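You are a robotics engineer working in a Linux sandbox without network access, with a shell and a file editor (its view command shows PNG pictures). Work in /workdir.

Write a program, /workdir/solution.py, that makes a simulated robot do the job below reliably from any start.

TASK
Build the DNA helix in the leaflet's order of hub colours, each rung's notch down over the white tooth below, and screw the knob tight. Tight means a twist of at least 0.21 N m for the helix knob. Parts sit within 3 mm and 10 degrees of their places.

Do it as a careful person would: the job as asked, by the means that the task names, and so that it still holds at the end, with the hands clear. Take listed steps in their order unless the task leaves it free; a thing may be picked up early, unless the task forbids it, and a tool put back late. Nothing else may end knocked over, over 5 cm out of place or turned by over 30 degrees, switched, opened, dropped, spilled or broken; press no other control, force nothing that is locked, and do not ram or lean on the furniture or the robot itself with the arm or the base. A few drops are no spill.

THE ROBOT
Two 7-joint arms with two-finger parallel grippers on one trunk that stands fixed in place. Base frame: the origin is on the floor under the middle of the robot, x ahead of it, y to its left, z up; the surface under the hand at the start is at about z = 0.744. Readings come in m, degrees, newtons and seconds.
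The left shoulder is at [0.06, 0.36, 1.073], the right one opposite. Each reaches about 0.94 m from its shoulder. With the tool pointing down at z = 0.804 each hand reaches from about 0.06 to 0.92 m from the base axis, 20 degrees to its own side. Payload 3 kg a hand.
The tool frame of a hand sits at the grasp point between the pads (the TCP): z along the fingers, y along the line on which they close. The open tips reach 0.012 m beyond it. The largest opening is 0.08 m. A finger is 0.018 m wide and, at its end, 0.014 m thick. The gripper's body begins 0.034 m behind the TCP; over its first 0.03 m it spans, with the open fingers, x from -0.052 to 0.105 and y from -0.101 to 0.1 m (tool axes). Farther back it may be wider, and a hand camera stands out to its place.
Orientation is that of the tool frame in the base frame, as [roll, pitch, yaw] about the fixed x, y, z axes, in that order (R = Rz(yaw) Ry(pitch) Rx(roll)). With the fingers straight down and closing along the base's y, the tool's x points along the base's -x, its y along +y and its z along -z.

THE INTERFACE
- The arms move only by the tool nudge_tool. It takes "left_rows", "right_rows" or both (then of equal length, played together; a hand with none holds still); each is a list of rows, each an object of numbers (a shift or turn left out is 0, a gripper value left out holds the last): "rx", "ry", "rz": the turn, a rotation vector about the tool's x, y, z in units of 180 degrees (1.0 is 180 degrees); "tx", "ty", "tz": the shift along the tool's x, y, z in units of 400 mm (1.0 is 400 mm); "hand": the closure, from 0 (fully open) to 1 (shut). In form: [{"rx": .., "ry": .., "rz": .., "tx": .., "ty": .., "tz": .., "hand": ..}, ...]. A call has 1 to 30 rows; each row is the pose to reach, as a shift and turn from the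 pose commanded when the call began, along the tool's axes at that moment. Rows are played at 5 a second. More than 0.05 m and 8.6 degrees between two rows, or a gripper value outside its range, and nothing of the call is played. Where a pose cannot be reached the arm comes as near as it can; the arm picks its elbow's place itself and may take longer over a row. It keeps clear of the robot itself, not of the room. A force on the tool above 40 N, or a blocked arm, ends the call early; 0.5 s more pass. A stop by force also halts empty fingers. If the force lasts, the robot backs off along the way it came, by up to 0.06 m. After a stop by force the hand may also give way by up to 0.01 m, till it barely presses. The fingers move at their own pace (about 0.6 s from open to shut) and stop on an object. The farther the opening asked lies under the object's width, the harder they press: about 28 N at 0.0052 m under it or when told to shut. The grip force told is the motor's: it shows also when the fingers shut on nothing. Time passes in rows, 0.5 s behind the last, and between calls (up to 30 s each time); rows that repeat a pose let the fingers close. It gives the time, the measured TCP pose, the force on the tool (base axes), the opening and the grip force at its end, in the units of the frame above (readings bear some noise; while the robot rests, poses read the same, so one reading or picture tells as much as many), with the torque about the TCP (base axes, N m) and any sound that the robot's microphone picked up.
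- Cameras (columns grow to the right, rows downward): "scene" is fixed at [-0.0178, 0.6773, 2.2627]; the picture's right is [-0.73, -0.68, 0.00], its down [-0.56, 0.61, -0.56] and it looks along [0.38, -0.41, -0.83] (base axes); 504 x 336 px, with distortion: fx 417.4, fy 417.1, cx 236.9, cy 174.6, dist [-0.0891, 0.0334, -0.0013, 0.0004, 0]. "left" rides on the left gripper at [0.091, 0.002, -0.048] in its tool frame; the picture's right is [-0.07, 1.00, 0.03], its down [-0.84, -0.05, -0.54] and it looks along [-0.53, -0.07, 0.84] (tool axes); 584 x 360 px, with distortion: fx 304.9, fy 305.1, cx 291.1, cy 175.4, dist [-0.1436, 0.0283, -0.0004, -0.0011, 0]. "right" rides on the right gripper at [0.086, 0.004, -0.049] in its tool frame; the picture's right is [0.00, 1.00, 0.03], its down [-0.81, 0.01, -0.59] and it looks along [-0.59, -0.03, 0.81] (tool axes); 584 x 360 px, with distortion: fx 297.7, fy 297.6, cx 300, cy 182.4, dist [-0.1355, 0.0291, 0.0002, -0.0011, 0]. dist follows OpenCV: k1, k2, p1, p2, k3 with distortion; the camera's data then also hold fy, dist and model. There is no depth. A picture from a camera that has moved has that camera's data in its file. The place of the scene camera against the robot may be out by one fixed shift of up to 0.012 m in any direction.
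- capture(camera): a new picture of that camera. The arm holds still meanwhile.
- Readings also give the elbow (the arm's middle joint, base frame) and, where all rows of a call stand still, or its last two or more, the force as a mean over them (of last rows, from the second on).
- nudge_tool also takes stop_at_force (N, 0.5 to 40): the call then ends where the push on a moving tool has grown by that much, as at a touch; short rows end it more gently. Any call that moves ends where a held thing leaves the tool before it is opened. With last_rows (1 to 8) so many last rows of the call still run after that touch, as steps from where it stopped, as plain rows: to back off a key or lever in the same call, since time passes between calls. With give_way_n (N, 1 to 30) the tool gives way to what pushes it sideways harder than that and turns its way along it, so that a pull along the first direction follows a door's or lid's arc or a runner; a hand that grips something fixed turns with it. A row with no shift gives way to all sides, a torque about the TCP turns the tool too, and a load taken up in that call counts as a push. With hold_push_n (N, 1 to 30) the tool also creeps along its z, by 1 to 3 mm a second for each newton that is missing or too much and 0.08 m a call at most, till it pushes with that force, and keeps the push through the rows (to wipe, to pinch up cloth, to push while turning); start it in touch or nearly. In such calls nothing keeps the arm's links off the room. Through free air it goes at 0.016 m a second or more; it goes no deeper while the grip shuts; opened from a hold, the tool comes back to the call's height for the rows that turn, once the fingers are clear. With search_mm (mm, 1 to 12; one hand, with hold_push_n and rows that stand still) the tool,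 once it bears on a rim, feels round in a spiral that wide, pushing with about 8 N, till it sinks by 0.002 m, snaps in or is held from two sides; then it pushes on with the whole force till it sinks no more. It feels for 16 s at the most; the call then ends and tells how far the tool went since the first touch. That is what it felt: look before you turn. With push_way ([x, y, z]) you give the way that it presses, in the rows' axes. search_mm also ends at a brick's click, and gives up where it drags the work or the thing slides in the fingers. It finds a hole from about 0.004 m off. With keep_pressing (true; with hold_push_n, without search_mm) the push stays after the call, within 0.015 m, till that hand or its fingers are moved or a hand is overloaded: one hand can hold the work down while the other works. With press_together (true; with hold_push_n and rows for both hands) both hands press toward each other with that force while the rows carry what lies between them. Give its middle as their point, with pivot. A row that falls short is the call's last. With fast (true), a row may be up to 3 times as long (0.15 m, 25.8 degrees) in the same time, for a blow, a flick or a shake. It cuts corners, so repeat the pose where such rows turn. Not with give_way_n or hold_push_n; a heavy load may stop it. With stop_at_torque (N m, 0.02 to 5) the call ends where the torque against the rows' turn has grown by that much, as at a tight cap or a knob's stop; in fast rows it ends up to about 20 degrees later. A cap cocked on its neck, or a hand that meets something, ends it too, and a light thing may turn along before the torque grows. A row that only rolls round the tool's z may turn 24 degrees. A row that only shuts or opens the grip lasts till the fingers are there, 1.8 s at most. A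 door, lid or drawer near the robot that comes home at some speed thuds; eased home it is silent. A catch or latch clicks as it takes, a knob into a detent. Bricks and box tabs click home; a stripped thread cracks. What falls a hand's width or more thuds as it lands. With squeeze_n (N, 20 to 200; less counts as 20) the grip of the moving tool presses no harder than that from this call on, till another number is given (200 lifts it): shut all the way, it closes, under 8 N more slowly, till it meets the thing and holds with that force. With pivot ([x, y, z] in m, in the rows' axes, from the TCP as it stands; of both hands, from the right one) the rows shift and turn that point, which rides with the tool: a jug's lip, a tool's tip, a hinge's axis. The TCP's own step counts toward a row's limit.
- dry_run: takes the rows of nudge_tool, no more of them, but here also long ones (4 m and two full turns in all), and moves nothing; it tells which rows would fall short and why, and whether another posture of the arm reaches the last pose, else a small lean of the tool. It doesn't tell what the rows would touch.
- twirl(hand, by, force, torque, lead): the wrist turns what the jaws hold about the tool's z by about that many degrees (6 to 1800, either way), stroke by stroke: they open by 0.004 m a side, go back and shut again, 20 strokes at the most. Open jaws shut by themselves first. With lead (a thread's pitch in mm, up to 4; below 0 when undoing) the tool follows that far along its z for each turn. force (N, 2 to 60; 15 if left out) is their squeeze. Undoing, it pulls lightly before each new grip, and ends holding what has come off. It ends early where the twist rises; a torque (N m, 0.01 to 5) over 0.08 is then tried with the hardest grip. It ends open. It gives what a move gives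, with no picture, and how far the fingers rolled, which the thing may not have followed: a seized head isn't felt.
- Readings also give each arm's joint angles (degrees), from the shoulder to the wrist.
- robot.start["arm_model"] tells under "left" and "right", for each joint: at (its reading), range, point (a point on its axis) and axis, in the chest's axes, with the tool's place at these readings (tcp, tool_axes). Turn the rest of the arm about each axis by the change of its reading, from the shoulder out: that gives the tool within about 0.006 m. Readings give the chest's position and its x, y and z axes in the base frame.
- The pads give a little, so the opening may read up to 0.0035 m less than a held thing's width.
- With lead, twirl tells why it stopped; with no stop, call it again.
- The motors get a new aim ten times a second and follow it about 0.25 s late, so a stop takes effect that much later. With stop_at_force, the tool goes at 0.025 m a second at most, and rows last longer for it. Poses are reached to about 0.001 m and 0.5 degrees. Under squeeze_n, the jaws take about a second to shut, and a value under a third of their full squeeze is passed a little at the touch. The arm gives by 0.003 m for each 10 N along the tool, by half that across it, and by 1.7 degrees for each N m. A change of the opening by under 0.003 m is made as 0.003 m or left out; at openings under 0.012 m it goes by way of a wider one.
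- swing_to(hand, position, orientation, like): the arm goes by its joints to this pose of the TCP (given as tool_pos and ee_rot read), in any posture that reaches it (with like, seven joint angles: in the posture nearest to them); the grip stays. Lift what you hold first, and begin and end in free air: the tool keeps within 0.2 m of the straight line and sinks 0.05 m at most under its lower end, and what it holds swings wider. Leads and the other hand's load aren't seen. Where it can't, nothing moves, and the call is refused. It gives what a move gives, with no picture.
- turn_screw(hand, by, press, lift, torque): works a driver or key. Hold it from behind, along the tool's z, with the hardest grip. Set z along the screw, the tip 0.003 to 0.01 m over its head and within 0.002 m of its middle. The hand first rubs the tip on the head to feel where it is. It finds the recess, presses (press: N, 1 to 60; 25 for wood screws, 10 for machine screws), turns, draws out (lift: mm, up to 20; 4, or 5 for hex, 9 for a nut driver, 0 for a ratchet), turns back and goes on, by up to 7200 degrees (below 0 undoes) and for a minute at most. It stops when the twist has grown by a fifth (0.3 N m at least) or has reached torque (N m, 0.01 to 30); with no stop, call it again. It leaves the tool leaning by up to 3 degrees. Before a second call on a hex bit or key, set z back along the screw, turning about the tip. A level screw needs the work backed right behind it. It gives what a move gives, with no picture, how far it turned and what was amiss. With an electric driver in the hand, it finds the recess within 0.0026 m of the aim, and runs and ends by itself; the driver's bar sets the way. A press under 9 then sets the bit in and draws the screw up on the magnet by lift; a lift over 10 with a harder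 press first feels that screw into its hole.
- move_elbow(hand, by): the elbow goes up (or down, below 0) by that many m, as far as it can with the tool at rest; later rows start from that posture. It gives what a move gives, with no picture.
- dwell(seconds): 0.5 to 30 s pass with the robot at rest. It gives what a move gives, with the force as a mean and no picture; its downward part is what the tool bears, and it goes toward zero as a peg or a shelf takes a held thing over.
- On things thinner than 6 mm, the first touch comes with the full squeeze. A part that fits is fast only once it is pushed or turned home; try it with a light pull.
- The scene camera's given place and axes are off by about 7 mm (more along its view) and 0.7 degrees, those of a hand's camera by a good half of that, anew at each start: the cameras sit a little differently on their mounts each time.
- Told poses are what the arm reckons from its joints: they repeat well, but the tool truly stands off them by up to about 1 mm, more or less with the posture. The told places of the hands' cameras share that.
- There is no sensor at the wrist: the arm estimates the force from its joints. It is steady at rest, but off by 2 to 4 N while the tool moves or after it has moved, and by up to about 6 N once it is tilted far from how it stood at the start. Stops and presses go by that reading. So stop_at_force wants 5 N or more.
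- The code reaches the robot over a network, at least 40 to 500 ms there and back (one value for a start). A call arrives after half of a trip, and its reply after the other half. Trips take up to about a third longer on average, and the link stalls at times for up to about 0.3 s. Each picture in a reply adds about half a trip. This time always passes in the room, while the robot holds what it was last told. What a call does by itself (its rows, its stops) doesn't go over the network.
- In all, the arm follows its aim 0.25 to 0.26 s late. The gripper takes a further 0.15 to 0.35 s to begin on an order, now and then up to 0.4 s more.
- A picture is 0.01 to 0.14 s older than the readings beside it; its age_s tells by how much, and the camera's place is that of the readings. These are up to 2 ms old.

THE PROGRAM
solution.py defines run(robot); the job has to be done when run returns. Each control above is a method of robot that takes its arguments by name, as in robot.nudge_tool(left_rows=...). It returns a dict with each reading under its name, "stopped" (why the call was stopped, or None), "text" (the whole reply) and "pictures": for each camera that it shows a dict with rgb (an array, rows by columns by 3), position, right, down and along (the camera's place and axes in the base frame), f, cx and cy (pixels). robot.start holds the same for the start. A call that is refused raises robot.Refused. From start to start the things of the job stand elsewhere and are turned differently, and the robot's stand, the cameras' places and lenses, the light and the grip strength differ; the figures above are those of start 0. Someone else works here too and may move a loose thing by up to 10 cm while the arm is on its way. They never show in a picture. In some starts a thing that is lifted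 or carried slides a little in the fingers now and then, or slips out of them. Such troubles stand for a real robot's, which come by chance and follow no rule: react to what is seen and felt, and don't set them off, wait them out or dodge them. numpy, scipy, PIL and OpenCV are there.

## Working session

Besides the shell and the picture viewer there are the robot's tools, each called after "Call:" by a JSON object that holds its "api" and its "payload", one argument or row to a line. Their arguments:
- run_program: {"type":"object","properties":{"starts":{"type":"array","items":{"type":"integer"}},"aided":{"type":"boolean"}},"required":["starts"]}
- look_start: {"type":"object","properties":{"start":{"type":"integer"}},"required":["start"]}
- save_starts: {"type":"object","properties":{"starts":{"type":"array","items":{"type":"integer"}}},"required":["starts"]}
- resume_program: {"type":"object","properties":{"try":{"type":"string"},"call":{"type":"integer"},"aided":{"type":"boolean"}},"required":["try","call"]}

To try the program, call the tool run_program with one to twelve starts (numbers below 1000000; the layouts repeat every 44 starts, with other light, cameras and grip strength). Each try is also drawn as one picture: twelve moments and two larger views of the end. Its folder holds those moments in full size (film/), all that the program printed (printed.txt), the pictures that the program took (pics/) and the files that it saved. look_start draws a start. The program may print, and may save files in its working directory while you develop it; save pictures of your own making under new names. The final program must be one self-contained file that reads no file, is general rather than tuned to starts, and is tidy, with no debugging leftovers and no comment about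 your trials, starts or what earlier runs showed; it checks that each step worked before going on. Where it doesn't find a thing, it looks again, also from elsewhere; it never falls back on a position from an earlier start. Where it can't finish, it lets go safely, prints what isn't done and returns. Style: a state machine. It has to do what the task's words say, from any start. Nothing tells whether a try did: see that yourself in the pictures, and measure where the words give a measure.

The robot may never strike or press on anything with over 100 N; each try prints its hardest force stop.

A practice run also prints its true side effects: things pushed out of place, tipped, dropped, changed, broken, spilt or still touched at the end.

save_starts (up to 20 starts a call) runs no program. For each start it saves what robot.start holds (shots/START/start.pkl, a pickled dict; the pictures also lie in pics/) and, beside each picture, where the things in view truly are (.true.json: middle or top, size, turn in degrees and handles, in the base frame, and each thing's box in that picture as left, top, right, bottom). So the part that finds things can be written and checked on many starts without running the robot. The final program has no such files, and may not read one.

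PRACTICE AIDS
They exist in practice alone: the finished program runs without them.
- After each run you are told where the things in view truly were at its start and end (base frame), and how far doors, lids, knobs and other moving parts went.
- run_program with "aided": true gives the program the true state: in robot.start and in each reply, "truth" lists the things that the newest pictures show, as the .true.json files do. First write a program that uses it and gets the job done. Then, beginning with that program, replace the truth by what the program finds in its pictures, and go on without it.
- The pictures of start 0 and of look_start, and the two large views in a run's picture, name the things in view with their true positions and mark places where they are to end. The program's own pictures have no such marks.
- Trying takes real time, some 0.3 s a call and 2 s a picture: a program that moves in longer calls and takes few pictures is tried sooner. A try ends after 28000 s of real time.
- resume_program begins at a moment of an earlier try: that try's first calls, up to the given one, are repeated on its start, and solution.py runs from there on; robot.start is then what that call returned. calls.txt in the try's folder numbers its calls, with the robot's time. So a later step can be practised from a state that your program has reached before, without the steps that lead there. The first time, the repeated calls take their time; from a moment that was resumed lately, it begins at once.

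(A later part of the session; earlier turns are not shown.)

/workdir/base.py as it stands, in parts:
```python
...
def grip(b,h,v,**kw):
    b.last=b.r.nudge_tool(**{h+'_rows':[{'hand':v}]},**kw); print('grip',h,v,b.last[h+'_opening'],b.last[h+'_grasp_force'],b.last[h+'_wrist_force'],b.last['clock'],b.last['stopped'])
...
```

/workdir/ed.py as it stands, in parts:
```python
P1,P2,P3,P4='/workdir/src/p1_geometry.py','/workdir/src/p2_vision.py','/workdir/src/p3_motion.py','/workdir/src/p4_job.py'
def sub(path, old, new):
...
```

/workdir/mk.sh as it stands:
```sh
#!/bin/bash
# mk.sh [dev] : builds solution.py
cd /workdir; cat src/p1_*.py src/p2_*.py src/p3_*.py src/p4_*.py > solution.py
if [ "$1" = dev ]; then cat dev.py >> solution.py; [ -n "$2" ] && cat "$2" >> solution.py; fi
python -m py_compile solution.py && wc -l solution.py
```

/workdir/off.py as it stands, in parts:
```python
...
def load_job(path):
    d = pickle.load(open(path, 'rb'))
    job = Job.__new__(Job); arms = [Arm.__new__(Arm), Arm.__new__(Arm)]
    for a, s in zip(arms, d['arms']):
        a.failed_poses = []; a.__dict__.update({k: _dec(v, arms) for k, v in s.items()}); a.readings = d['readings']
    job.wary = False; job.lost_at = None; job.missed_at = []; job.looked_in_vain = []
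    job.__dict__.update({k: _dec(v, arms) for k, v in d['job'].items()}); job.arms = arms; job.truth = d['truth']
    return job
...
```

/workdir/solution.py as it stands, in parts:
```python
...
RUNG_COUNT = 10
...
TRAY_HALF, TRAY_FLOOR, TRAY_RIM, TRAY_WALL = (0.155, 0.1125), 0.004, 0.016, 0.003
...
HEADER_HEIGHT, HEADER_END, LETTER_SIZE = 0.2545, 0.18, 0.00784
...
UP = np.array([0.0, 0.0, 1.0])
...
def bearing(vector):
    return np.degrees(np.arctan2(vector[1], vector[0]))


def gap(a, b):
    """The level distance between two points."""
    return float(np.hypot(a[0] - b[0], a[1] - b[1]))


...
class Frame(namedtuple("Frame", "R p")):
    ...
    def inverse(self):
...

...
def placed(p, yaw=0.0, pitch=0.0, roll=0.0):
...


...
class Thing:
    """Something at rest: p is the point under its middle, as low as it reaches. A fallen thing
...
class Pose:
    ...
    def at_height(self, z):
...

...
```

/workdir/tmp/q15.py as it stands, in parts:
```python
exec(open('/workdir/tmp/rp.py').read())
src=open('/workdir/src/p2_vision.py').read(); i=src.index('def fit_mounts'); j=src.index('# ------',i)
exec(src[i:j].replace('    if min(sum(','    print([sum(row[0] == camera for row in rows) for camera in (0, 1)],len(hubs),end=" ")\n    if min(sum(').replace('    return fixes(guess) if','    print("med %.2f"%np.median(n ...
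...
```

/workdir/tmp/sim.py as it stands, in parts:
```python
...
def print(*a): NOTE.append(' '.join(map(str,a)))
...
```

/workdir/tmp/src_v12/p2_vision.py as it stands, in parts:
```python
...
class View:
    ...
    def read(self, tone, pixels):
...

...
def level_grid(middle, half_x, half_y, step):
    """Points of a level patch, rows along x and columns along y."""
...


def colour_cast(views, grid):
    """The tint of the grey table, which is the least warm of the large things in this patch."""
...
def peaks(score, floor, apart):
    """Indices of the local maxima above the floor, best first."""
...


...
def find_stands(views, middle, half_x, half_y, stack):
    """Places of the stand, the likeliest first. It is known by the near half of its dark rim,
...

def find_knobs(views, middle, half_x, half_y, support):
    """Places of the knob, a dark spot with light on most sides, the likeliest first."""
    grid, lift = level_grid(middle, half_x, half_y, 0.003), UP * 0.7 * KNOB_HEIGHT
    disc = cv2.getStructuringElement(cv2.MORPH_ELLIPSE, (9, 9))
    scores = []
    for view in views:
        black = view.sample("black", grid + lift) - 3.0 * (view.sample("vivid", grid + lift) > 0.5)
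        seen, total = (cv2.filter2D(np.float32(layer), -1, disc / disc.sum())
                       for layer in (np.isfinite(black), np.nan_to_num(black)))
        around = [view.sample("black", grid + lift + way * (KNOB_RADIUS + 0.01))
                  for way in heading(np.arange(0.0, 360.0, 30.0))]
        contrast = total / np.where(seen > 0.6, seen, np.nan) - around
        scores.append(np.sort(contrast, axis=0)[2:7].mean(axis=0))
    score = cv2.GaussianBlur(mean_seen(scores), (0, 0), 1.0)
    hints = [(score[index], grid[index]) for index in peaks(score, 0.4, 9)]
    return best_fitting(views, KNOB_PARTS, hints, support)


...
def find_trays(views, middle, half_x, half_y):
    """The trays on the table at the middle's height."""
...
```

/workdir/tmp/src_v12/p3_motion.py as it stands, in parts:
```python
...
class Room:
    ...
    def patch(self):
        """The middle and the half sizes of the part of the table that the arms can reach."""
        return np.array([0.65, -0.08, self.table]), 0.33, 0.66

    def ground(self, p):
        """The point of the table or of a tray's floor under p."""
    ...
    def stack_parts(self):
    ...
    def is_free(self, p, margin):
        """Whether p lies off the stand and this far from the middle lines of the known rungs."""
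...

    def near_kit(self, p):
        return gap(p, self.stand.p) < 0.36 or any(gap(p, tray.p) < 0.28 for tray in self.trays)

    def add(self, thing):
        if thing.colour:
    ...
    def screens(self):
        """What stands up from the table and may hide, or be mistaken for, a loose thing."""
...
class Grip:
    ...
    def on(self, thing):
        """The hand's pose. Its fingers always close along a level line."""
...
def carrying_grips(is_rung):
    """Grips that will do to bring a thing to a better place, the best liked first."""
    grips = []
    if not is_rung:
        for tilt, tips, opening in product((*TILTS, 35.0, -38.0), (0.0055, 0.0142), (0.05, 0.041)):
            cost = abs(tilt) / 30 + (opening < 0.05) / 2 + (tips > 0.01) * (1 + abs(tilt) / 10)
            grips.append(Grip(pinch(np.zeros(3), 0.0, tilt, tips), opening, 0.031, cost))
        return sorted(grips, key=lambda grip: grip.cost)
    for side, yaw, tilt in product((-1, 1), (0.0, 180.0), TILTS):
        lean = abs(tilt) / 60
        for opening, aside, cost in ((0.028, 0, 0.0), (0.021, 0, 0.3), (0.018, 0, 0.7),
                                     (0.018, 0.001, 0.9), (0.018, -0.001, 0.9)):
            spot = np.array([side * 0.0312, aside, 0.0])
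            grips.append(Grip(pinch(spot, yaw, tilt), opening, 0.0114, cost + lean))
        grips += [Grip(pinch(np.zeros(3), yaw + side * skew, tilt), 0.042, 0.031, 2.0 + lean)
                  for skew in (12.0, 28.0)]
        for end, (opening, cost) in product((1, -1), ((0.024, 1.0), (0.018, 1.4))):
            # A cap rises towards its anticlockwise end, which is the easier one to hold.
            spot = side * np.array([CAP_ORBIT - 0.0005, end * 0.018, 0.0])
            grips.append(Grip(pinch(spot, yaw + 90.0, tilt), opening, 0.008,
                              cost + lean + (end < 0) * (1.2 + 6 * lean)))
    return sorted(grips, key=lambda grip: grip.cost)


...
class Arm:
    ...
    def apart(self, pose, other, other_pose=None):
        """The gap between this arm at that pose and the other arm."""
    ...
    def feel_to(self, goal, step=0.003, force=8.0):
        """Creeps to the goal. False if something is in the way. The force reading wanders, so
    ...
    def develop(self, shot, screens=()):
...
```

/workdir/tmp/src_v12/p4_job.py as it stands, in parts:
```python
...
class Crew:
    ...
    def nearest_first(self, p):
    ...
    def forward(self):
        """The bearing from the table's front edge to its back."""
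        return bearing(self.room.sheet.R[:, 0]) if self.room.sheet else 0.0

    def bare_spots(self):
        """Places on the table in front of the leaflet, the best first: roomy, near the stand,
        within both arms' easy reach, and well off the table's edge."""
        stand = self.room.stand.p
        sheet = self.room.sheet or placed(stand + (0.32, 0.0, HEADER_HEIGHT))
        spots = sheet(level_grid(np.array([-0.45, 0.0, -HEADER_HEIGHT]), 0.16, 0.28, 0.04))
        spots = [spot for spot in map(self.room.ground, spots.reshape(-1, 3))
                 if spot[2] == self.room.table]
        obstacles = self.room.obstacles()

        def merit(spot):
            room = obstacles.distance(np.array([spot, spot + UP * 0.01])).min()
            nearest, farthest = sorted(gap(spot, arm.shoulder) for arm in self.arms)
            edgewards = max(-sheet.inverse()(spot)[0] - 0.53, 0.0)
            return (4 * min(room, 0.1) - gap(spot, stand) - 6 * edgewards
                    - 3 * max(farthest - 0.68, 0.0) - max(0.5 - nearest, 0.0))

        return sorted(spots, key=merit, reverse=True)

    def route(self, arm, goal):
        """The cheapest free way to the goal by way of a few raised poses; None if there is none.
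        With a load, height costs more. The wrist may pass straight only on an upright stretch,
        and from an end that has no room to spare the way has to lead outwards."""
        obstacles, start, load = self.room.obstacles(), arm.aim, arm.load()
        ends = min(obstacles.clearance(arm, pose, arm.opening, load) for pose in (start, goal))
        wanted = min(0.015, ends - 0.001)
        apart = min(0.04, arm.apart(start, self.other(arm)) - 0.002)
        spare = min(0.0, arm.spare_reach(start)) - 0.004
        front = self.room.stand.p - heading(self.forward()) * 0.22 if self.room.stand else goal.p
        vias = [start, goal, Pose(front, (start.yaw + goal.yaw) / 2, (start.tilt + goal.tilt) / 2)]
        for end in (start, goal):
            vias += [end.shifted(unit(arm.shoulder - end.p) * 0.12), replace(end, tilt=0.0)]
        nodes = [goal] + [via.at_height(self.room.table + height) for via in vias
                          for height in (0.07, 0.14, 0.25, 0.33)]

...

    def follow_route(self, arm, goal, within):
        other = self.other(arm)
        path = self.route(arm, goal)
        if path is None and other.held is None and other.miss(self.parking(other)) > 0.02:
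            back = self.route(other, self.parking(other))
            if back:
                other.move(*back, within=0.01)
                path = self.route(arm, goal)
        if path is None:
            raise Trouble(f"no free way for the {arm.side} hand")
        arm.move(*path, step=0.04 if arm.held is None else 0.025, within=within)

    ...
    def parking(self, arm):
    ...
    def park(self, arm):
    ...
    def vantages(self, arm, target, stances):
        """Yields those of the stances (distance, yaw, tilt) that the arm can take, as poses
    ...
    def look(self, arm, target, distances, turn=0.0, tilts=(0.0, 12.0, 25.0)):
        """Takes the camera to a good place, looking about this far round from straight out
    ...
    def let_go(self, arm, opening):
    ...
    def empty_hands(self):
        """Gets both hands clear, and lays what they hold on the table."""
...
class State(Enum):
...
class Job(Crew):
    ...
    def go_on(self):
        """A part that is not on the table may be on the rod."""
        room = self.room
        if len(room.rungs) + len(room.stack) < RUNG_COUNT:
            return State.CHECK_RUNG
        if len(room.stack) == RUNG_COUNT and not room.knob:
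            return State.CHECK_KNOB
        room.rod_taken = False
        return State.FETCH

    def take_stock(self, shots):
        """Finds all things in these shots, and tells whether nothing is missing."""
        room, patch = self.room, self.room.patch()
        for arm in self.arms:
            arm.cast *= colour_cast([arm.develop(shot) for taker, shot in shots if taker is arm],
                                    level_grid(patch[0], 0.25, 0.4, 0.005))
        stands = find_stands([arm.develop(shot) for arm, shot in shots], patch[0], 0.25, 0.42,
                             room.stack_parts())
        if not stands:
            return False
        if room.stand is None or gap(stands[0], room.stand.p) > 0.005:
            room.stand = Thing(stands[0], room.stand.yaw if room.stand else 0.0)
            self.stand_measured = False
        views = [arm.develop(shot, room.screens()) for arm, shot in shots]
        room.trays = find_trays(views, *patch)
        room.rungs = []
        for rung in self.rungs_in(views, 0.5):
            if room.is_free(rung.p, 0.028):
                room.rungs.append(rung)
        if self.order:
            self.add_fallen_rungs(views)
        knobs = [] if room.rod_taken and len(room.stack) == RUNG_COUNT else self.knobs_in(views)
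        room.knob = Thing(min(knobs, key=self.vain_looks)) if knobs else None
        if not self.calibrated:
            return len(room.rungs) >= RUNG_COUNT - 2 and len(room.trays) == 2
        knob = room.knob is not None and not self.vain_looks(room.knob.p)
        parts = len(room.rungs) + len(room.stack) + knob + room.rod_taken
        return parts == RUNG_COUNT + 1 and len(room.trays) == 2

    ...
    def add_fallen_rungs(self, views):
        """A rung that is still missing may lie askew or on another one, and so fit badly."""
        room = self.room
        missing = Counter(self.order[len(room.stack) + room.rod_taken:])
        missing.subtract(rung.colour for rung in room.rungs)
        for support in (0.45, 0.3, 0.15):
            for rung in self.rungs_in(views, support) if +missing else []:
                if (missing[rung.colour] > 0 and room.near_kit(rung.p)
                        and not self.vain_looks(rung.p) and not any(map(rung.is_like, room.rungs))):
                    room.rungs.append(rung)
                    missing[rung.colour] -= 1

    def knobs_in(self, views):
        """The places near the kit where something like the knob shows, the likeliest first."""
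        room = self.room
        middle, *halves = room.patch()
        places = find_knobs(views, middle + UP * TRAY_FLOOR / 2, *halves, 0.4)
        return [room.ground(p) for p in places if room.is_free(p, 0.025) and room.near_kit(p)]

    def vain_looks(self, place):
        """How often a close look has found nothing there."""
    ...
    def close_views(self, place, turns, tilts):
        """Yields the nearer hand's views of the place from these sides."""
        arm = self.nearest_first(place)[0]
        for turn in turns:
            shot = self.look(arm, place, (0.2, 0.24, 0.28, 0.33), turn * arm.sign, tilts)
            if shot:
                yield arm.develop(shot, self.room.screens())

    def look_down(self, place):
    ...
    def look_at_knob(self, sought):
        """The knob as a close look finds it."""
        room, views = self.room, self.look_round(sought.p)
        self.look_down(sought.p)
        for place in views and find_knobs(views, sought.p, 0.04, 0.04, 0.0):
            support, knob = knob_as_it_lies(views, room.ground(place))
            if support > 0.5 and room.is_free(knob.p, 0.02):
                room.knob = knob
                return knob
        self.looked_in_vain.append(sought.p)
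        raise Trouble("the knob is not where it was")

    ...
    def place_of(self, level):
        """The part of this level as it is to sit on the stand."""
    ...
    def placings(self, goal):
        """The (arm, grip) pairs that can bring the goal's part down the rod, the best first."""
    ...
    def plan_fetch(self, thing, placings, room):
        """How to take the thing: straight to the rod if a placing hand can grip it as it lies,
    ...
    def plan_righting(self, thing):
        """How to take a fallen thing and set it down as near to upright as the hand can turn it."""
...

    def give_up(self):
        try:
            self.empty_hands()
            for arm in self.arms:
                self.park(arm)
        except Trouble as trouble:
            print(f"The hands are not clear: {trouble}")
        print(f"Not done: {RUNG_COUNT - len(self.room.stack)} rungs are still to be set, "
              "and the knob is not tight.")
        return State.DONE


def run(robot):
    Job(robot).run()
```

View /workdir/tmp/ortho.png

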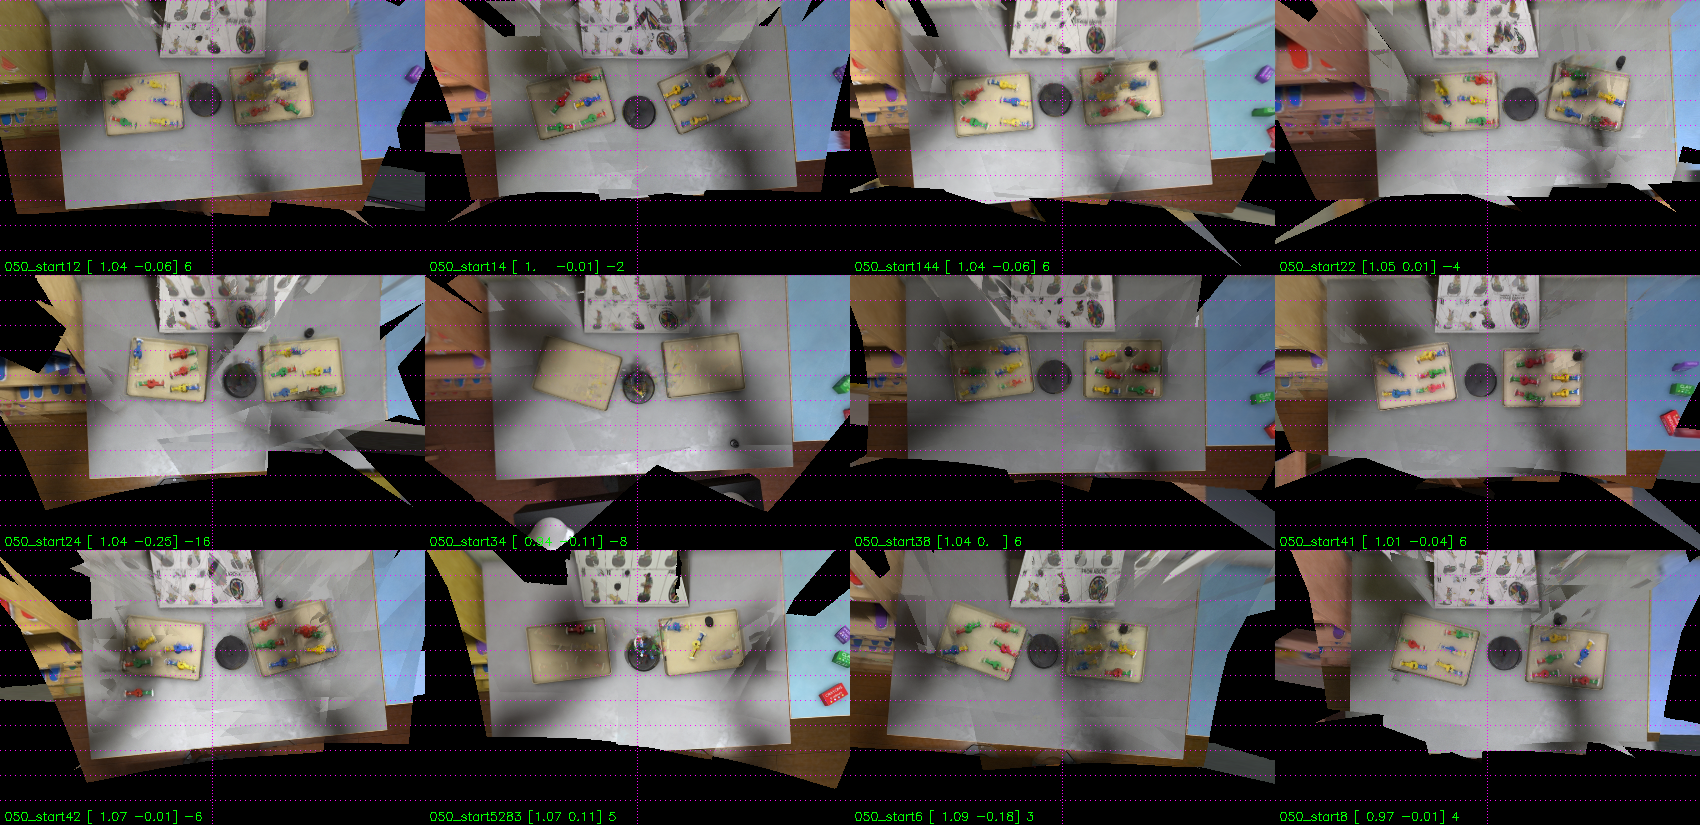

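```bash
cd /workdir; cat > tmp/ed13.py <<'E'
def sub(path, old, new, n=1):
    s = open(path).read(); assert s.count(old) == n, (path, old, s.count(old)); open(path, 'w').write(s.replace(old, new))
V, M, J = 'src/p2_vision.py', 'src/p3_motion.py', 'src/p4_job.py'
# routes
sub(J, '''    def route(self, arm, goal):
        """The cheapest free way to the goal by way of a few raised poses; None if there is none.
        With a load, height costs more. The wrist may pass straight only on an upright stretch,
        and from an end that has no room to spare the way has to lead outwards."""''',
'''    def route(self, arm, goal, leeway=0.04):
        """The cheapest free way to the goal by way of a few raised poses, with this leeway to
        the other arm; None if there is none. With a load, height costs more. The wrist may pass
        straight only on an upright stretch, and from an end that has no room to spare the way
        has to lead outwards."""''')
sub(J, "apart = min(0.04, arm.apart(start", "apart = min(leeway, arm.apart(start")
sub(J, '''    def follow_route(self, arm, goal, within):
        other = self.other(arm)''', '''    def follow_route(self, arm, goal, within):
        """If the other arm is in the way it is parked, or else passed more closely."""
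        other = self.other(arm)''')
sub(J, '''                path = self.route(arm, goal)
        if path is None:
            raise''', '''                path = self.route(arm, goal)
        path = path or self.route(arm, goal, 0.025) or self.route(arm, goal, 0.01)
        if path is None:
            raise''')
# the table
sub(M, '''        return np.array([0.65, -0.08, self.table]), 0.33, 0.66
''', '''        return np.array([0.6, -0.08, self.table]), 0.38, 0.66

    def inner_patch(self):
        """The same for the part that both of them can reach."""
        return np.array([0.65, -0.08, self.table]), 0.25, 0.42

    def leaflet(self):
        """The frame of the leaflet's header, or a guess at it."""
        return self.sheet or placed(self.stand.p + (0.32, 0.0, HEADER_HEIGHT))

    def on_table(self, p):
        """The leaflet stands in the middle of the table's back edge."""
        behind, aside, _ = self.leaflet().inverse()(p)
        return -0.68 < behind < 0.1 and abs(aside) < 0.6
''')
sub(M, '''    def near_kit(self, p):
        return gap(p, self.stand.p) < 0.36 or any(gap(p, tray.p) < 0.28 for tray in self.trays)

''', '')
sub(J, '''        stand = self.room.stand.p
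        sheet = self.room.sheet or placed(stand + (0.32, 0.0, HEADER_HEIGHT))
''', '''        stand, sheet = self.room.stand.p, self.room.leaflet()
''')
sub(J, '''        return bearing(self.room.sheet.R[:, 0]) if self.room.sheet else 0.0
''', '''        return bearing(self.room.leaflet().R[:, 0])
''')
sub(J, '''        room, patch = self.room, self.room.patch()
        for arm in self.arms:
            arm.cast *= colour_cast([arm.develop(shot) for taker, shot in shots if taker is arm],
                                    level_grid(patch[0], 0.25, 0.4, 0.005))
        stands = find_stands([arm.develop(shot) for arm, shot in shots], patch[0], 0.25, 0.42,
                             room.stack_parts())''', '''        room = self.room
        for arm in self.arms:
            arm.cast *= colour_cast([arm.develop(shot) for taker, shot in shots if taker is arm],
                                    level_grid(*room.inner_patch(), 0.005))
        stands = find_stands([arm.develop(shot) for arm, shot in shots], *room.inner_patch(),
                             room.stack_parts())''')
sub(J, "find_trays(views, *patch)", "find_trays(views, *room.patch())")
sub(J, "room.near_kit(rung.p)", "room.on_table(rung.p)")
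sub(J, '''        """The places near the kit where something like the knob shows, the likeliest first."""
        room = self.room
        middle, *halves = room.patch()
        places = find_knobs(views, middle + UP * TRAY_FLOOR / 2, *halves, 0.4)
        return [room.ground(p) for p in places if room.is_free(p, 0.025) and room.near_kit(p)]
''', '''        """The places on the table where something like the knob shows, the likeliest first."""
        room = self.room
        middle, *halves = room.patch()
        places = find_knobs(views, middle + UP * TRAY_FLOOR / 2, *halves, room.on_table, 0.4)
        return [room.ground(p) for p in places if room.is_free(p, 0.025)]
''')
sub(J, "find_knobs(views, sought.p, 0.04, 0.04, 0.0)", "find_knobs(views, sought.p, 0.04, 0.04, room.on_table, 0.0)")
sub(V, "def find_knobs(views, middle, half_x, half_y, support):", "def find_knobs(views, middle, half_x, half_y, on_table, support):")
sub(V, '''    hints = [(score[index], grid[index]) for index in peaks(score, 0.4, 9)]
''', '''    hints = [(score[index], grid[index]) for index in peaks(score, 0.4, 9) if on_table(grid[index])]
''')
sub(J, '''        knob = room.knob is not None and not self.vain_looks(room.knob.p)
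''', '''        knob = room.knob is not None and not (self.looked_in_vain and not room.rungs)
''')
sub(J, '''        """Yields the nearer hand's views of the place from these sides."""
        arm = self.nearest_first(place)[0]
        for turn in turns:
            shot = self.look(arm, place, (0.2, 0.24, 0.28, 0.33), turn * arm.sign, tilts)
            if shot:
                yield arm.develop(shot, self.room.screens())
''', '''        """Yields the nearer hand's views of the place from these sides. It has to lean back
        to see a place near its shoulder."""
        arm = self.nearest_first(place)[0]
        for turn in turns:
            aim = (arm, place, (0.2, 0.24, 0.28, 0.33), turn * arm.sign)
            shot = self.look(*aim, tilts) or self.look(*aim, (-20.0, -35.0))
            if shot:
                yield arm.develop(shot, self.room.screens())
''')
# grips
sub(M, '''        for end, (opening, cost) in product((1, -1), ((0.024, 1.0), (0.018, 1.4))):
            # A cap rises towards its anticlockwise end, which is the easier one to hold.
''', '''        # A cap rises towards its anticlockwise end. Leaning fingers slip off the other one.
        ends = (1, -1) if abs(tilt) < 10.0 else (1,)
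        for end, (opening, cost) in product(ends, ((0.024, 1.0), (0.018, 1.4))):
''')
# giving up
sub(J, '''    def give_up(self):
        try:
            self.empty_hands()
            for arm in self.arms:
                self.park(arm)
        except Trouble as trouble:
            print(f"The hands are not clear: {trouble}")
        print(f"Not done: {RUNG_COUNT - len(self.room.stack)} rungs are still to be set, "
              "and the knob is not tight.")
        return State.DONE
''', '''    def give_up(self):
        """A load that cannot be brought to a free place is let straight down till it rests."""
        left = RUNG_COUNT - len(self.room.stack)
        print("Not done:", f"{left} rungs and the knob." if left else "the knob is not tight.")
        try:
            self.empty_hands()
        except Trouble:
            for arm in self.arms:
                if arm.held:
                    arm.feel_to(arm.aim.at_height(self.room.table), force=6.0)
                    self.let_go(arm, arm.grip.opening)
        for arm in self.arms:
            self.park(arm)
        return State.DONE
''')
E
python3 tmp/ed13.py && ./mk.sh && awk 'length>100' solution.py; cat > tmp/t34b.py <<'E'
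exec(open('/workdir/off.py').read())
job = load_job('runs/050_start34/st_0862_fetch.pkl')
for a in job.arms: a.aim = job.parking(a)
def can(arm,target,distances,turn,tilts):
    yaw = bearing(target - arm.shoulder) + turn
    stances = [(distance, yaw + more, tilt) for more in (0, -20, 20) for distance in distances for tilt in tilts]
    return next(job.vantages(arm, target, stances), None)
goal=job.place_of(10); pl=job.placings(goal)
for x in (0.26,0.32,0.38):
  for y in (-0.6,-0.41,-0.2,0,0.2,0.36,0.5):
    p=np.array([x,y,job.room.table]); arm=job.nearest_first(p)[0]
    r=[]
    for turn in (-65,0,65):
        a=can(arm,p,(0.2,.24,.28,.33),turn*arm.sign,(22,12,0)) or can(arm,p,(0.2,.24,.28,.33),turn*arm.sign,(-20,-35))
        r.append(a and round(a.tilt))
    out=[]
    for lean in (0,180,44):
        k=Thing(p,30.0,lean=lean); job.room.knob=k
        plan = k.fallen and job.plan_righting(k) or job.plan_fetch(k,pl,job.room)
        out.append(plan and (plan.arm.side, round(plan.grip.on(plan.thing).tilt), plan.target and plan.target.lean))
    print(x,y,job.room.on_table(p),arm.side,r,out)
E
python3 tmp/t34b.py
```

```text
2457 solution.py
0.26 -0.6 True right [-35, -20, -20] [('right', 8, 0.0), ('right', -45, np.float64(110.0)), ('right', -25, np.float64(0.0))]
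0.26 -0.41 True right [-35, -35, -35] [('left', 14, 0.0), ('right', -45, np.float64(110.0)), ('right', -45, np.float64(0.0))]
0.26 -0.2 True right [-35, -20, -35] [('left', 0, None), ('right', -45, np.float64(110.0)), ('right', -25, np.float64(0.0))]
0.26 0 False left [22, 0, 22] [('left', 8, 0.0), ('left', -45, np.float64(110.0)), ('left', -25, np.float64(0.0))]
0.26 0.2 False left [-35, -20, -35] [('right', 0, None), ('left', -45, np.float64(110.0)), ('right', -25, np.float64(0.0))]
0.26 0.36 False left [-35, -35, -35] [('right', 8, 0.0), ('left', -45, np.float64(110.0)), ('left', -35, np.float64(0.0))]
0.26 0.5 False left [None, None, None] [('left', 20, 0.0), ('left', -45, np.float64(110.0)), ('left', -25, np.float64(0.0))]
0.32 -0.6 True right [-35, -20, 0] [('right', 8, 0.0), ('right', -45, np.float64(110.0)), ('right', -25, np.float64(0.0))]
0.32 -0.41 True right [-35, -20, -35] [('right', -15, 0.0), ('right', -45, np.float64(110.0)), ('right', -25, np.float64(0.0))]
0.32 -0.2 True right [22, -20, -20] [('left', 0, None), ('right', -45, np.float64(110.0)), ('right', -25, np.float64(0.0))]
0.32 0 True left [22, 0, 22] [('left', 0, None), ('left', -45, np.float64(110.0)), ('left', -25, np.float64(0.0))]
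0.32 0.2 True left [22, -20, -20] [('right', 0, None), ('left', -45, np.float64(110.0)), ('left', -25, np.float64(0.0))]
0.32 0.36 False left [-35, -20, -35] [('right', -15, 0.0), ('left', -45, np.float64(110.0)), ('left', -25, np.float64(0.0))]
0.32 0.5 False left [None, None, None] [('left', 14, 0.0), ('left', -45, np.float64(110.0)), ('left', -25, np.float64(0.0))]
0.38 -0.6 True right [-35, 0, 22] [('right', 8, 0.0), ('right', -45, np.float64(110.0)), ('right', -25, np.float64(0.0))]
0.38 -0.41 True right [-20, -20, -20] [('right', 8, 0.0), ('right', -45, np.float64(110.0)), ('right', -25, np.float64(0.0))]
0.38 -0.2 True right [22, 0, 0] [('left', 0, None), ('right', -45, np.float64(110.0)), ('right', -25, np.float64(0.0))]
0.38 0 True left [22, 0, 22] [('left', 0, None), ('left', -45, np.float64(110.0)), ('left', -25, np.float64(0.0))]
0.38 0.2 True left [22, 0, 0] [('right', 0, None), ('left', -45, np.float64(110.0)), ('left', -25, np.float64(0.0))]
0.38 0.36 True left [-20, -20, -20] [('left', 8, 0.0), ('left', -45, np.float64(110.0)), ('left', -25, np.float64(0.0))]
0.38 0.5 True left [None, None, 0] [('left', 8, 0.0), ('left', -45, np.float64(110.0)), ('left', -25, np.float64(0.0))]
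```

```bash
cd /workdir; ls runs/050_start34/st_084*; python3 res.py 050_start34 846 survey
```

```text
runs/050_start34/st_0840_align.pkl
runs/050_start34/st_0841_recover.pkl
runs/050_start34/st_0846_survey.pkl
2595 solution.py
050_start34 846
```

Call:
{"api": "resume_program", "payload": {
  "try": "050_start34",
  "call": 846,
  "aided": true
}}

```text
start 34: the program ran to its end; ended at 3725 s after 1577 calls; force stops 0; side effects: none; picture: runs/051_start34/film.png
truly, at the start (base frame, m): helix stand middle [0.59, -0.068, 0.829], turned -165.0 degrees; helix rung middle [0.739, 0.226, 0.747], turned 160.0 degrees; helix rung middle [0.641, 0.26, 0.747], turned 58.0 degrees; helix rung middle [0.58, -0.261, 0.747], turned 85.0 degrees; helix rung middle [0.619, -0.401, 0.747], turned 107.0 degrees; helix rung middle [0.71, 0.056, 0.747], turned -114.0 degrees; helix rung middle [0.648, -0.254, 0.747], turned 77.0 degrees; helix rung middle [0.555, -0.398, 0.747], turned -91.0 degrees; helix rung middle [0.639, 0.106, 0.747], turned -126.0 degrees; helix rung middle [0.716, -0.269, 0.747], turned 89.0 degrees; helix rung middle [0.591, 0.131, 0.747], turned 55.0 degrees; helix knob middle [0.73, -0.457, 0.748], turned -176.0 degrees; left rung tray middle [0.678, 0.166, 0.742], turned -115.0 degrees; right rung tray middle [0.639, -0.334, 0.742], turned -91.0 degrees; helix leaflet middle [0.901, -0.104, 0.866], turned -98.0 degrees
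truly, at the end (base frame, m): helix stand middle [0.59, -0.068, 0.829], turned -169.0 degrees; helix rung middle [0.589, -0.068, 0.844], turned 10.0 degrees; helix rung middle [0.59, -0.068, 0.874], turned 83.0 degrees; helix rung middle [0.589, -0.068, 0.799], turned -97.0 degrees; helix rung middle [0.589, -0.068, 0.814], turned -61.0 degrees; helix rung middle [0.589, -0.068, 0.829], turned -25.0 degrees; helix rung middle [0.59, -0.068, 0.769], turned -169.0 degrees; helix rung middle [0.589, -0.068, 0.859], turned 47.0 degrees; helix rung middle [0.589, -0.068, 0.784], turned -133.0 degrees; helix rung middle [0.59, -0.068, 0.889], turned 119.0 degrees; helix rung middle [0.59, -0.068, 0.904], turned 154.0 degrees; helix knob middle [0.59, -0.068, 0.92], turned 78.0 degrees; right rung tray middle [0.639, -0.334, 0.742], turned -91.0 degrees
[886] FETCH: the right arm was stopped: stopped in row 11 (right hand): the held thing left the tool; the commanded pose is now the measured one
[932] FETCH: the right arm was stopped: stopped in row 11 (right hand): the held thing left the tool; the commanded pose is now the measured one
[2423] The helix is built, and the knob took a twist of 0.28 N m.
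calls 2423 clock 3724.7
```

```bash
cd /workdir; grep -v "nudge\|capture\|move_\|TEXT" runs/051_start34/log.txt | cut -c1-220 | head -150
```

```text
[846 0s] STATE survey level 10
[862 1345s] stock True 0 rungs 2 trays; stand [ 0.5899 -0.0682  0.7339] knob [ 0.3225 -0.4121  0.7339] true None
[862 1345s] STATE fetch level 10
[874 1364s] close  [ 0.3181 -0.4141  0.7339] 3.1 180 0 true [0.318, -0.414, 0.744] yaw 166.0 tilt 180 z [0.734, 0.755]
[874 1364s] righting ('right', -45, 25, 110, array([0.    , 0.    , 0.0045]))
[880 1372s] fit still_there d [0.4 0.3 0. ] [ 0.   0.  -0.1] sup 0.88 88 | at [ 0.3185 -0.4137  0.7339] -0.1 true [0.318, -0.414, 0.744] yaw 166.0 tilt 180 z [0.734, 0.755]
[885 1380s] pick True right w 0.031 tilt 135.0 op 0.045 cost 0.0 true [0.318, -0.414, 0.794] yaw 166.0 tilt 180 z [0.784, 0.805]
[886 1383s] PRINT FETCH: the right arm was stopped: stopped in row 11 (right hand): the held thing left the tool; the commanded pose is now the measured one
[886 1383s] STATE recover level 10
[887 1384s] LOST knob 0.0
[892 1397s] STATE survey level 10
[906 1409s] stock True 0 rungs 2 trays; stand [ 0.5899 -0.0682  0.7339] knob [ 0.4572 -0.1914  0.7339] true None
[906 1409s] STATE fetch level 10
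[919 1430s] close  [ 0.4563 -0.198   0.7339] -0.9 180 0 true [0.457, -0.198, 0.744] yaw -105.0 tilt 180 z [0.734, 0.755]
[919 1430s] righting ('right', -45, 25, 110, array([0.    , 0.    , 0.0045]))
[926 1443s] fit still_there d [-0.2 -0.9  0. ] [0. 0. 0.] sup 0.42 88 | at [ 0.4573 -0.1977  0.7339] 120.0 true [0.457, -0.198, 0.744] yaw -105.0 tilt 180 z [0.734, 0.755]
[931 1451s] pick True right w 0.031 tilt 135.0 op 0.045 cost 0.0 true [0.457, -0.199, 0.794] yaw -105.0 tilt 180 z [0.784, 0.805]
[932 1454s] PRINT FETCH: the right arm was stopped: stopped in row 11 (right hand): the held thing left the tool; the commanded pose is now the measured one
[932 1454s] STATE recover level 10
[933 1455s] LOST knob 0.0
[939 1469s] STATE survey level 10
[953 1482s] stock True 0 rungs 2 trays; stand [ 0.5899 -0.0682  0.7339] knob [ 0.3772 -0.1863  0.7339] true None
[953 1482s] STATE fetch level 10
[965 1501s] close  [ 0.3758 -0.1883  0.7339] 1.0 0 0 true [0.376, -0.188, 0.744] yaw 104.0 tilt 0 z [0.734, 0.755]
[971 1512s] fit still_there d [-0.6  0.3  0. ] [0. 0. 0.] sup 0.76 91 | at [ 0.3762 -0.1878  0.7339] -100.0 true [0.376, -0.188, 0.744] yaw 104.0 tilt 0 z [0.734, 0.755]
[976 1520s] pick True left w 0.031 tilt 0.0 op 0.05 cost 0.0 true [0.376, -0.188, 0.794] yaw 104.0 tilt 0 z [0.784, 0.805]
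[976 1520s] STATE align level 10
[982 1533s] fit sight_held d [-0.6  0.  -0.3] [-0.  -0.5 -0. ] sup 1.0 8 | at [ 0.5903 -0.0675  0.9326] -100.2 true [0.59, -0.068, 0.943] yaw 104.0 tilt 0 z [0.932, 0.954]
[982 1533s] rod [-0.8233 -0.5676  0.    ] -1.6
[984 1534s] rod [ 0.9854 -0.1703  0.    ] 0.0
[984 1534s] STATE thread level 10
[986 1538s] feel_in 33 True [0. 0.]
[988 1539s] fit sight_held d [-0.4  0.  -0.3] [-0.  -0.3 -0. ] sup 0.78 9 | at [ 0.5903 -0.0671  0.9184] -100.2 true [0.59, -0.068, 0.929] yaw 104.0 tilt 2 z [0.918, 0.94]
[992 1544s] STATE check_knob level 10
[1009 1568s] knobgap 8.08 State.RUN_DOWN [0.59, -0.068, 0.927] yaw 104.0 tilt 0 z [0.917, 0.938]
[1009 1568s] STATE run_down level 10
[1019 1646s]     twirl r 0 {'hand': 'right', 'by': 1440.0, 'lead': 1.25, 'force': 8} [0.5898, -0.068, 0.9372] [-179.7, -0.3, 72.9] F [0.1, 0.1, 3.4] T [-0.06, -0.14, 0.12] op 0.0479 J [73, 27, -47, 113, 26, 51, 119]  
[1020 1707s]     twirl r 0 {'hand': 'right', 'by': 1186.879709033797, 'lead': 1.25, 'force': 8} [0.5897, -0.0682, 0.9343] [180.0, -0.4, 72.0] F [1.5, 0.8, 0.9] T [0.03, 0.15, -0.08] op 0.0476 J [74, 28, -49, 113, 27, 50,
[1021 1755s]     twirl r 0 {'hand': 'right', 'by': 286.8797090337971, 'lead': 1.25, 'force': 8} [0.5896, -0.0685, 0.9333] [180.0, 0.0, -152.6] F [0.4, 0.2, 0.9] T [0.0, 0.11, -0.08] op 0.0479 J [45, 20, -17, 114, 8, 47, 
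[1024 1760s] rundown [0.59, -0.069, 0.92] yaw 84.0 tilt 0 z [0.909, 0.93] [0.59, -0.069, 0.829] yaw -167.0 tilt 0 z [0.734, 0.925]
[1024 1760s] STATE check_knob level 10
[1044 1791s] knobgap -0.32 State.TIGHTEN [0.59, -0.069, 0.92] yaw 84.0 tilt 0 z [0.909, 0.93]
[1044 1791s] STATE tighten level 10
[1091 1855s] twist [np.float64(0.10208333333333333)] [0.59, -0.069, 0.92] yaw 83.0 tilt 0 z [0.909, 0.93] [0.59, -0.069, 0.829] yaw -167.0 tilt 0 z [0.734, 0.925]
[1091 1855s] STATE check_knob level 10
[1108 1881s] knobgap -0.07 State.TIGHTEN [0.59, -0.069, 0.92] yaw 83.0 tilt 0 z [0.909, 0.93]
[1108 1881s] STATE tighten level 10
[1157 1946s] twist [np.float64(0.10208333333333333), np.float64(0.10541666666666666)] [0.59, -0.069, 0.92] yaw 83.0 tilt 0 z [0.909, 0.93] [0.589, -0.069, 0.829] yaw -167.0 tilt 0 z [0.734, 0.925]
[1157 1946s] STATE check_knob level 10
[1178 1978s] knobgap -0.19 State.TIGHTEN [0.59, -0.069, 0.92] yaw 83.0 tilt 0 z [0.909, 0.93]
[1178 1978s] STATE tighten level 10
[1226 2042s] twist [np.float64(0.10208333333333333), np.float64(0.10541666666666666), np.float64(0.12499999999999999)] [0.59, -0.069, 0.92] yaw 83.0 tilt 0 z [0.909, 0.93] [0.59, -0.069, 0.829] yaw -167.0 tilt 0 z [0.734
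[1226 2042s] STATE check_knob level 10
[1242 2068s] knobgap -0.2 State.TIGHTEN [0.59, -0.069, 0.92] yaw 83.0 tilt 0 z [0.909, 0.93]
[1242 2068s] STATE tighten level 10
[1293 2134s] twist [np.float64(0.10208333333333333), np.float64(0.10541666666666666), np.float64(0.12499999999999999), np.float64(0.13583333333333333)] [0.589, -0.069, 0.92] yaw 83.0 tilt 0 z [0.909, 0.93] [0.589, -0.069
[1293 2134s] STATE check_knob level 10
[1309 2160s] knobgap -0.07 State.TIGHTEN [0.589, -0.069, 0.92] yaw 83.0 tilt 0 z [0.909, 0.93]
[1309 2160s] STATE tighten level 10
[1357 2225s] twist [np.float64(0.10208333333333333), np.float64(0.10541666666666666), np.float64(0.12499999999999999), np.float64(0.13583333333333333), np.float64(0.008333333333333335)] [0.59, -0.069, 0.92] yaw 82.0 tilt
[1357 2225s] STATE check_knob level 10
[1374 2251s] knobgap -0.29 State.TIGHTEN [0.59, -0.069, 0.92] yaw 82.0 tilt 0 z [0.909, 0.93]
[1374 2251s] STATE tighten level 10
[1423 2317s] twist [np.float64(0.10208333333333333), np.float64(0.10541666666666666), np.float64(0.12499999999999999), np.float64(0.13583333333333333), np.float64(0.008333333333333335), np.float64(0.17541666666666664)] [
[1423 2317s] STATE check_knob level 10
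[1440 2346s] knobgap -0.01 State.TIGHTEN [0.59, -0.069, 0.92] yaw 82.0 tilt 0 z [0.909, 0.93]
[1440 2346s] STATE tighten level 10
[1486 2409s] twist [np.float64(0.10208333333333333), np.float64(0.10541666666666666), np.float64(0.12499999999999999), np.float64(0.13583333333333333), np.float64(0.008333333333333335), np.float64(0.17541666666666664), n
[1486 2409s] STATE check_knob level 10
[1506 2439s] knobgap -0.28 State.TIGHTEN [0.59, -0.069, 0.92] yaw 82.0 tilt 0 z [0.909, 0.93]
[1506 2439s] STATE tighten level 10
[1553 2502s] twist [np.float64(0.10208333333333333), np.float64(0.10541666666666666), np.float64(0.12499999999999999), np.float64(0.13583333333333333), np.float64(0.008333333333333335), np.float64(0.17541666666666664), n
[1553 2502s] STATE check_knob level 10
[1569 2528s] knobgap -0.15 State.TIGHTEN [0.59, -0.069, 0.92] yaw 82.0 tilt 0 z [0.909, 0.93]
[1569 2528s] STATE tighten level 10
[1618 2594s] twist [np.float64(0.10208333333333333), np.float64(0.10541666666666666), np.float64(0.12499999999999999), np.float64(0.13583333333333333), np.float64(0.008333333333333335), np.float64(0.17541666666666664), n
[1618 2594s] STATE check_knob level 10
[1636 2623s] knobgap -0.03 State.TIGHTEN [0.59, -0.069, 0.92] yaw 81.0 tilt 0 z [0.909, 0.93]
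[1636 2623s] STATE tighten level 10
[1689 2692s] twist [np.float64(0.10208333333333333), np.float64(0.10541666666666666), np.float64(0.12499999999999999), np.float64(0.13583333333333333), np.float64(0.008333333333333335), np.float64(0.17541666666666664), n
[1689 2692s] STATE check_knob level 10
[1705 2717s] knobgap -0.39 State.TIGHTEN [0.59, -0.069, 0.92] yaw 81.0 tilt 0 z [0.909, 0.93]
[1705 2717s] STATE tighten level 10
[1754 2782s] twist [np.float64(0.10208333333333333), np.float64(0.10541666666666666), np.float64(0.12499999999999999), np.float64(0.13583333333333333), np.float64(0.008333333333333335), np.float64(0.17541666666666664), n
[1754 2782s] STATE check_knob level 10
[1771 2808s] knobgap -0.08 State.TIGHTEN [0.59, -0.068, 0.92] yaw 80.0 tilt 0 z [0.909, 0.93]
[1771 2808s] STATE tighten level 10
[1820 2874s] twist [np.float64(0.10208333333333333), np.float64(0.10541666666666666), np.float64(0.12499999999999999), np.float64(0.13583333333333333), np.float64(0.008333333333333335), np.float64(0.17541666666666664), n
[1820 2874s] STATE check_knob level 10
[1836 2900s] knobgap -0.34 State.TIGHTEN [0.59, -0.068, 0.92] yaw 80.0 tilt 0 z [0.909, 0.93]
[1836 2900s] STATE tighten level 10
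[1883 2963s] twist [np.float64(0.10208333333333333), np.float64(0.10541666666666666), np.float64(0.12499999999999999), np.float64(0.13583333333333333), np.float64(0.008333333333333335), np.float64(0.17541666666666664), n
[1883 2963s] STATE check_knob level 10
[1900 2990s] knobgap -0.16 State.TIGHTEN [0.59, -0.068, 0.92] yaw 80.0 tilt 0 z [0.909, 0.93]
[1900 2990s] STATE tighten level 10
[1948 3055s] twist [np.float64(0.10208333333333333), np.float64(0.10541666666666666), np.float64(0.12499999999999999), np.float64(0.13583333333333333), np.float64(0.008333333333333335), np.float64(0.17541666666666664), n
[1948 3055s] STATE check_knob level 10
[1965 3082s] knobgap -0.09 State.TIGHTEN [0.59, -0.068, 0.92] yaw 80.0 tilt 0 z [0.909, 0.93]
[1965 3082s] STATE tighten level 10
[2013 3146s] twist [np.float64(0.10208333333333333), np.float64(0.10541666666666666), np.float64(0.12499999999999999), np.float64(0.13583333333333333), np.float64(0.008333333333333335), np.float64(0.17541666666666664), n
[2013 3146s] STATE check_knob level 10
[2029 3171s] knobgap -0.2 State.TIGHTEN [0.59, -0.068, 0.92] yaw 80.0 tilt 0 z [0.909, 0.93]
[2029 3171s] STATE tighten level 10
[2079 3238s] twist [np.float64(0.10208333333333333), np.float64(0.10541666666666666), np.float64(0.12499999999999999), np.float64(0.13583333333333333), np.float64(0.008333333333333335), np.float64(0.17541666666666664), n
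[2079 3238s] STATE check_knob level 10
[2095 3263s] knobgap -0.23 State.TIGHTEN [0.59, -0.068, 0.92] yaw 80.0 tilt 0 z [0.909, 0.93]
[2095 3263s] STATE tighten level 10
[2144 3328s] twist [np.float64(0.10208333333333333), np.float64(0.10541666666666666), np.float64(0.12499999999999999), np.float64(0.13583333333333333), np.float64(0.008333333333333335), np.float64(0.17541666666666664), n
[2144 3328s] STATE check_knob level 10
[2162 3357s] knobgap -0.32 State.TIGHTEN [0.59, -0.068, 0.92] yaw 79.0 tilt 0 z [0.909, 0.93]
[2162 3357s] STATE tighten level 10
[2211 3423s] twist [np.float64(0.10208333333333333), np.float64(0.10541666666666666), np.float64(0.12499999999999999), np.float64(0.13583333333333333), np.float64(0.008333333333333335), np.float64(0.17541666666666664), n
[2211 3423s] STATE check_knob level 10
[2227 3448s] knobgap -0.13 State.TIGHTEN [0.59, -0.068, 0.92] yaw 79.0 tilt 0 z [0.909, 0.93]
[2227 3448s] STATE tighten level 10
[2276 3514s] twist [np.float64(0.10208333333333333), np.float64(0.10541666666666666), np.float64(0.12499999999999999), np.float64(0.13583333333333333), np.float64(0.008333333333333335), np.float64(0.17541666666666664), n
[2276 3514s] STATE check_knob level 10
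[2291 3539s] knobgap -0.51 State.TIGHTEN [0.59, -0.068, 0.92] yaw 79.0 tilt 0 z [0.909, 0.93]
[2291 3539s] STATE tighten level 10
[2339 3604s] twist [np.float64(0.10208333333333333), np.float64(0.10541666666666666), np.float64(0.12499999999999999), np.float64(0.13583333333333333), np.float64(0.008333333333333335), np.float64(0.17541666666666664), n
[2339 3604s] STATE check_knob level 10
[2356 3630s] knobgap -0.28 State.TIGHTEN [0.59, -0.068, 0.92] yaw 79.0 tilt 0 z [0.909, 0.93]
[2356 3630s] STATE tighten level 10
[2406 3696s] twist [np.float64(0.10208333333333333), np.float64(0.10541666666666666), np.float64(0.12499999999999999), np.float64(0.13583333333333333), np.float64(0.008333333333333335), np.float64(0.17541666666666664), n
[2406 3696s] STATE check_knob level 10
[2423 3725s] PRINT The helix is built, and the knob took a twist of 0.28 N m.
[2423 3725s] knobgap -0.35 State.DONE [0.59, -0.068, 0.92] yaw 78.0 tilt 0 z [0.909, 0.93]
[2423 3725s] END cpu 30 MB 213
```

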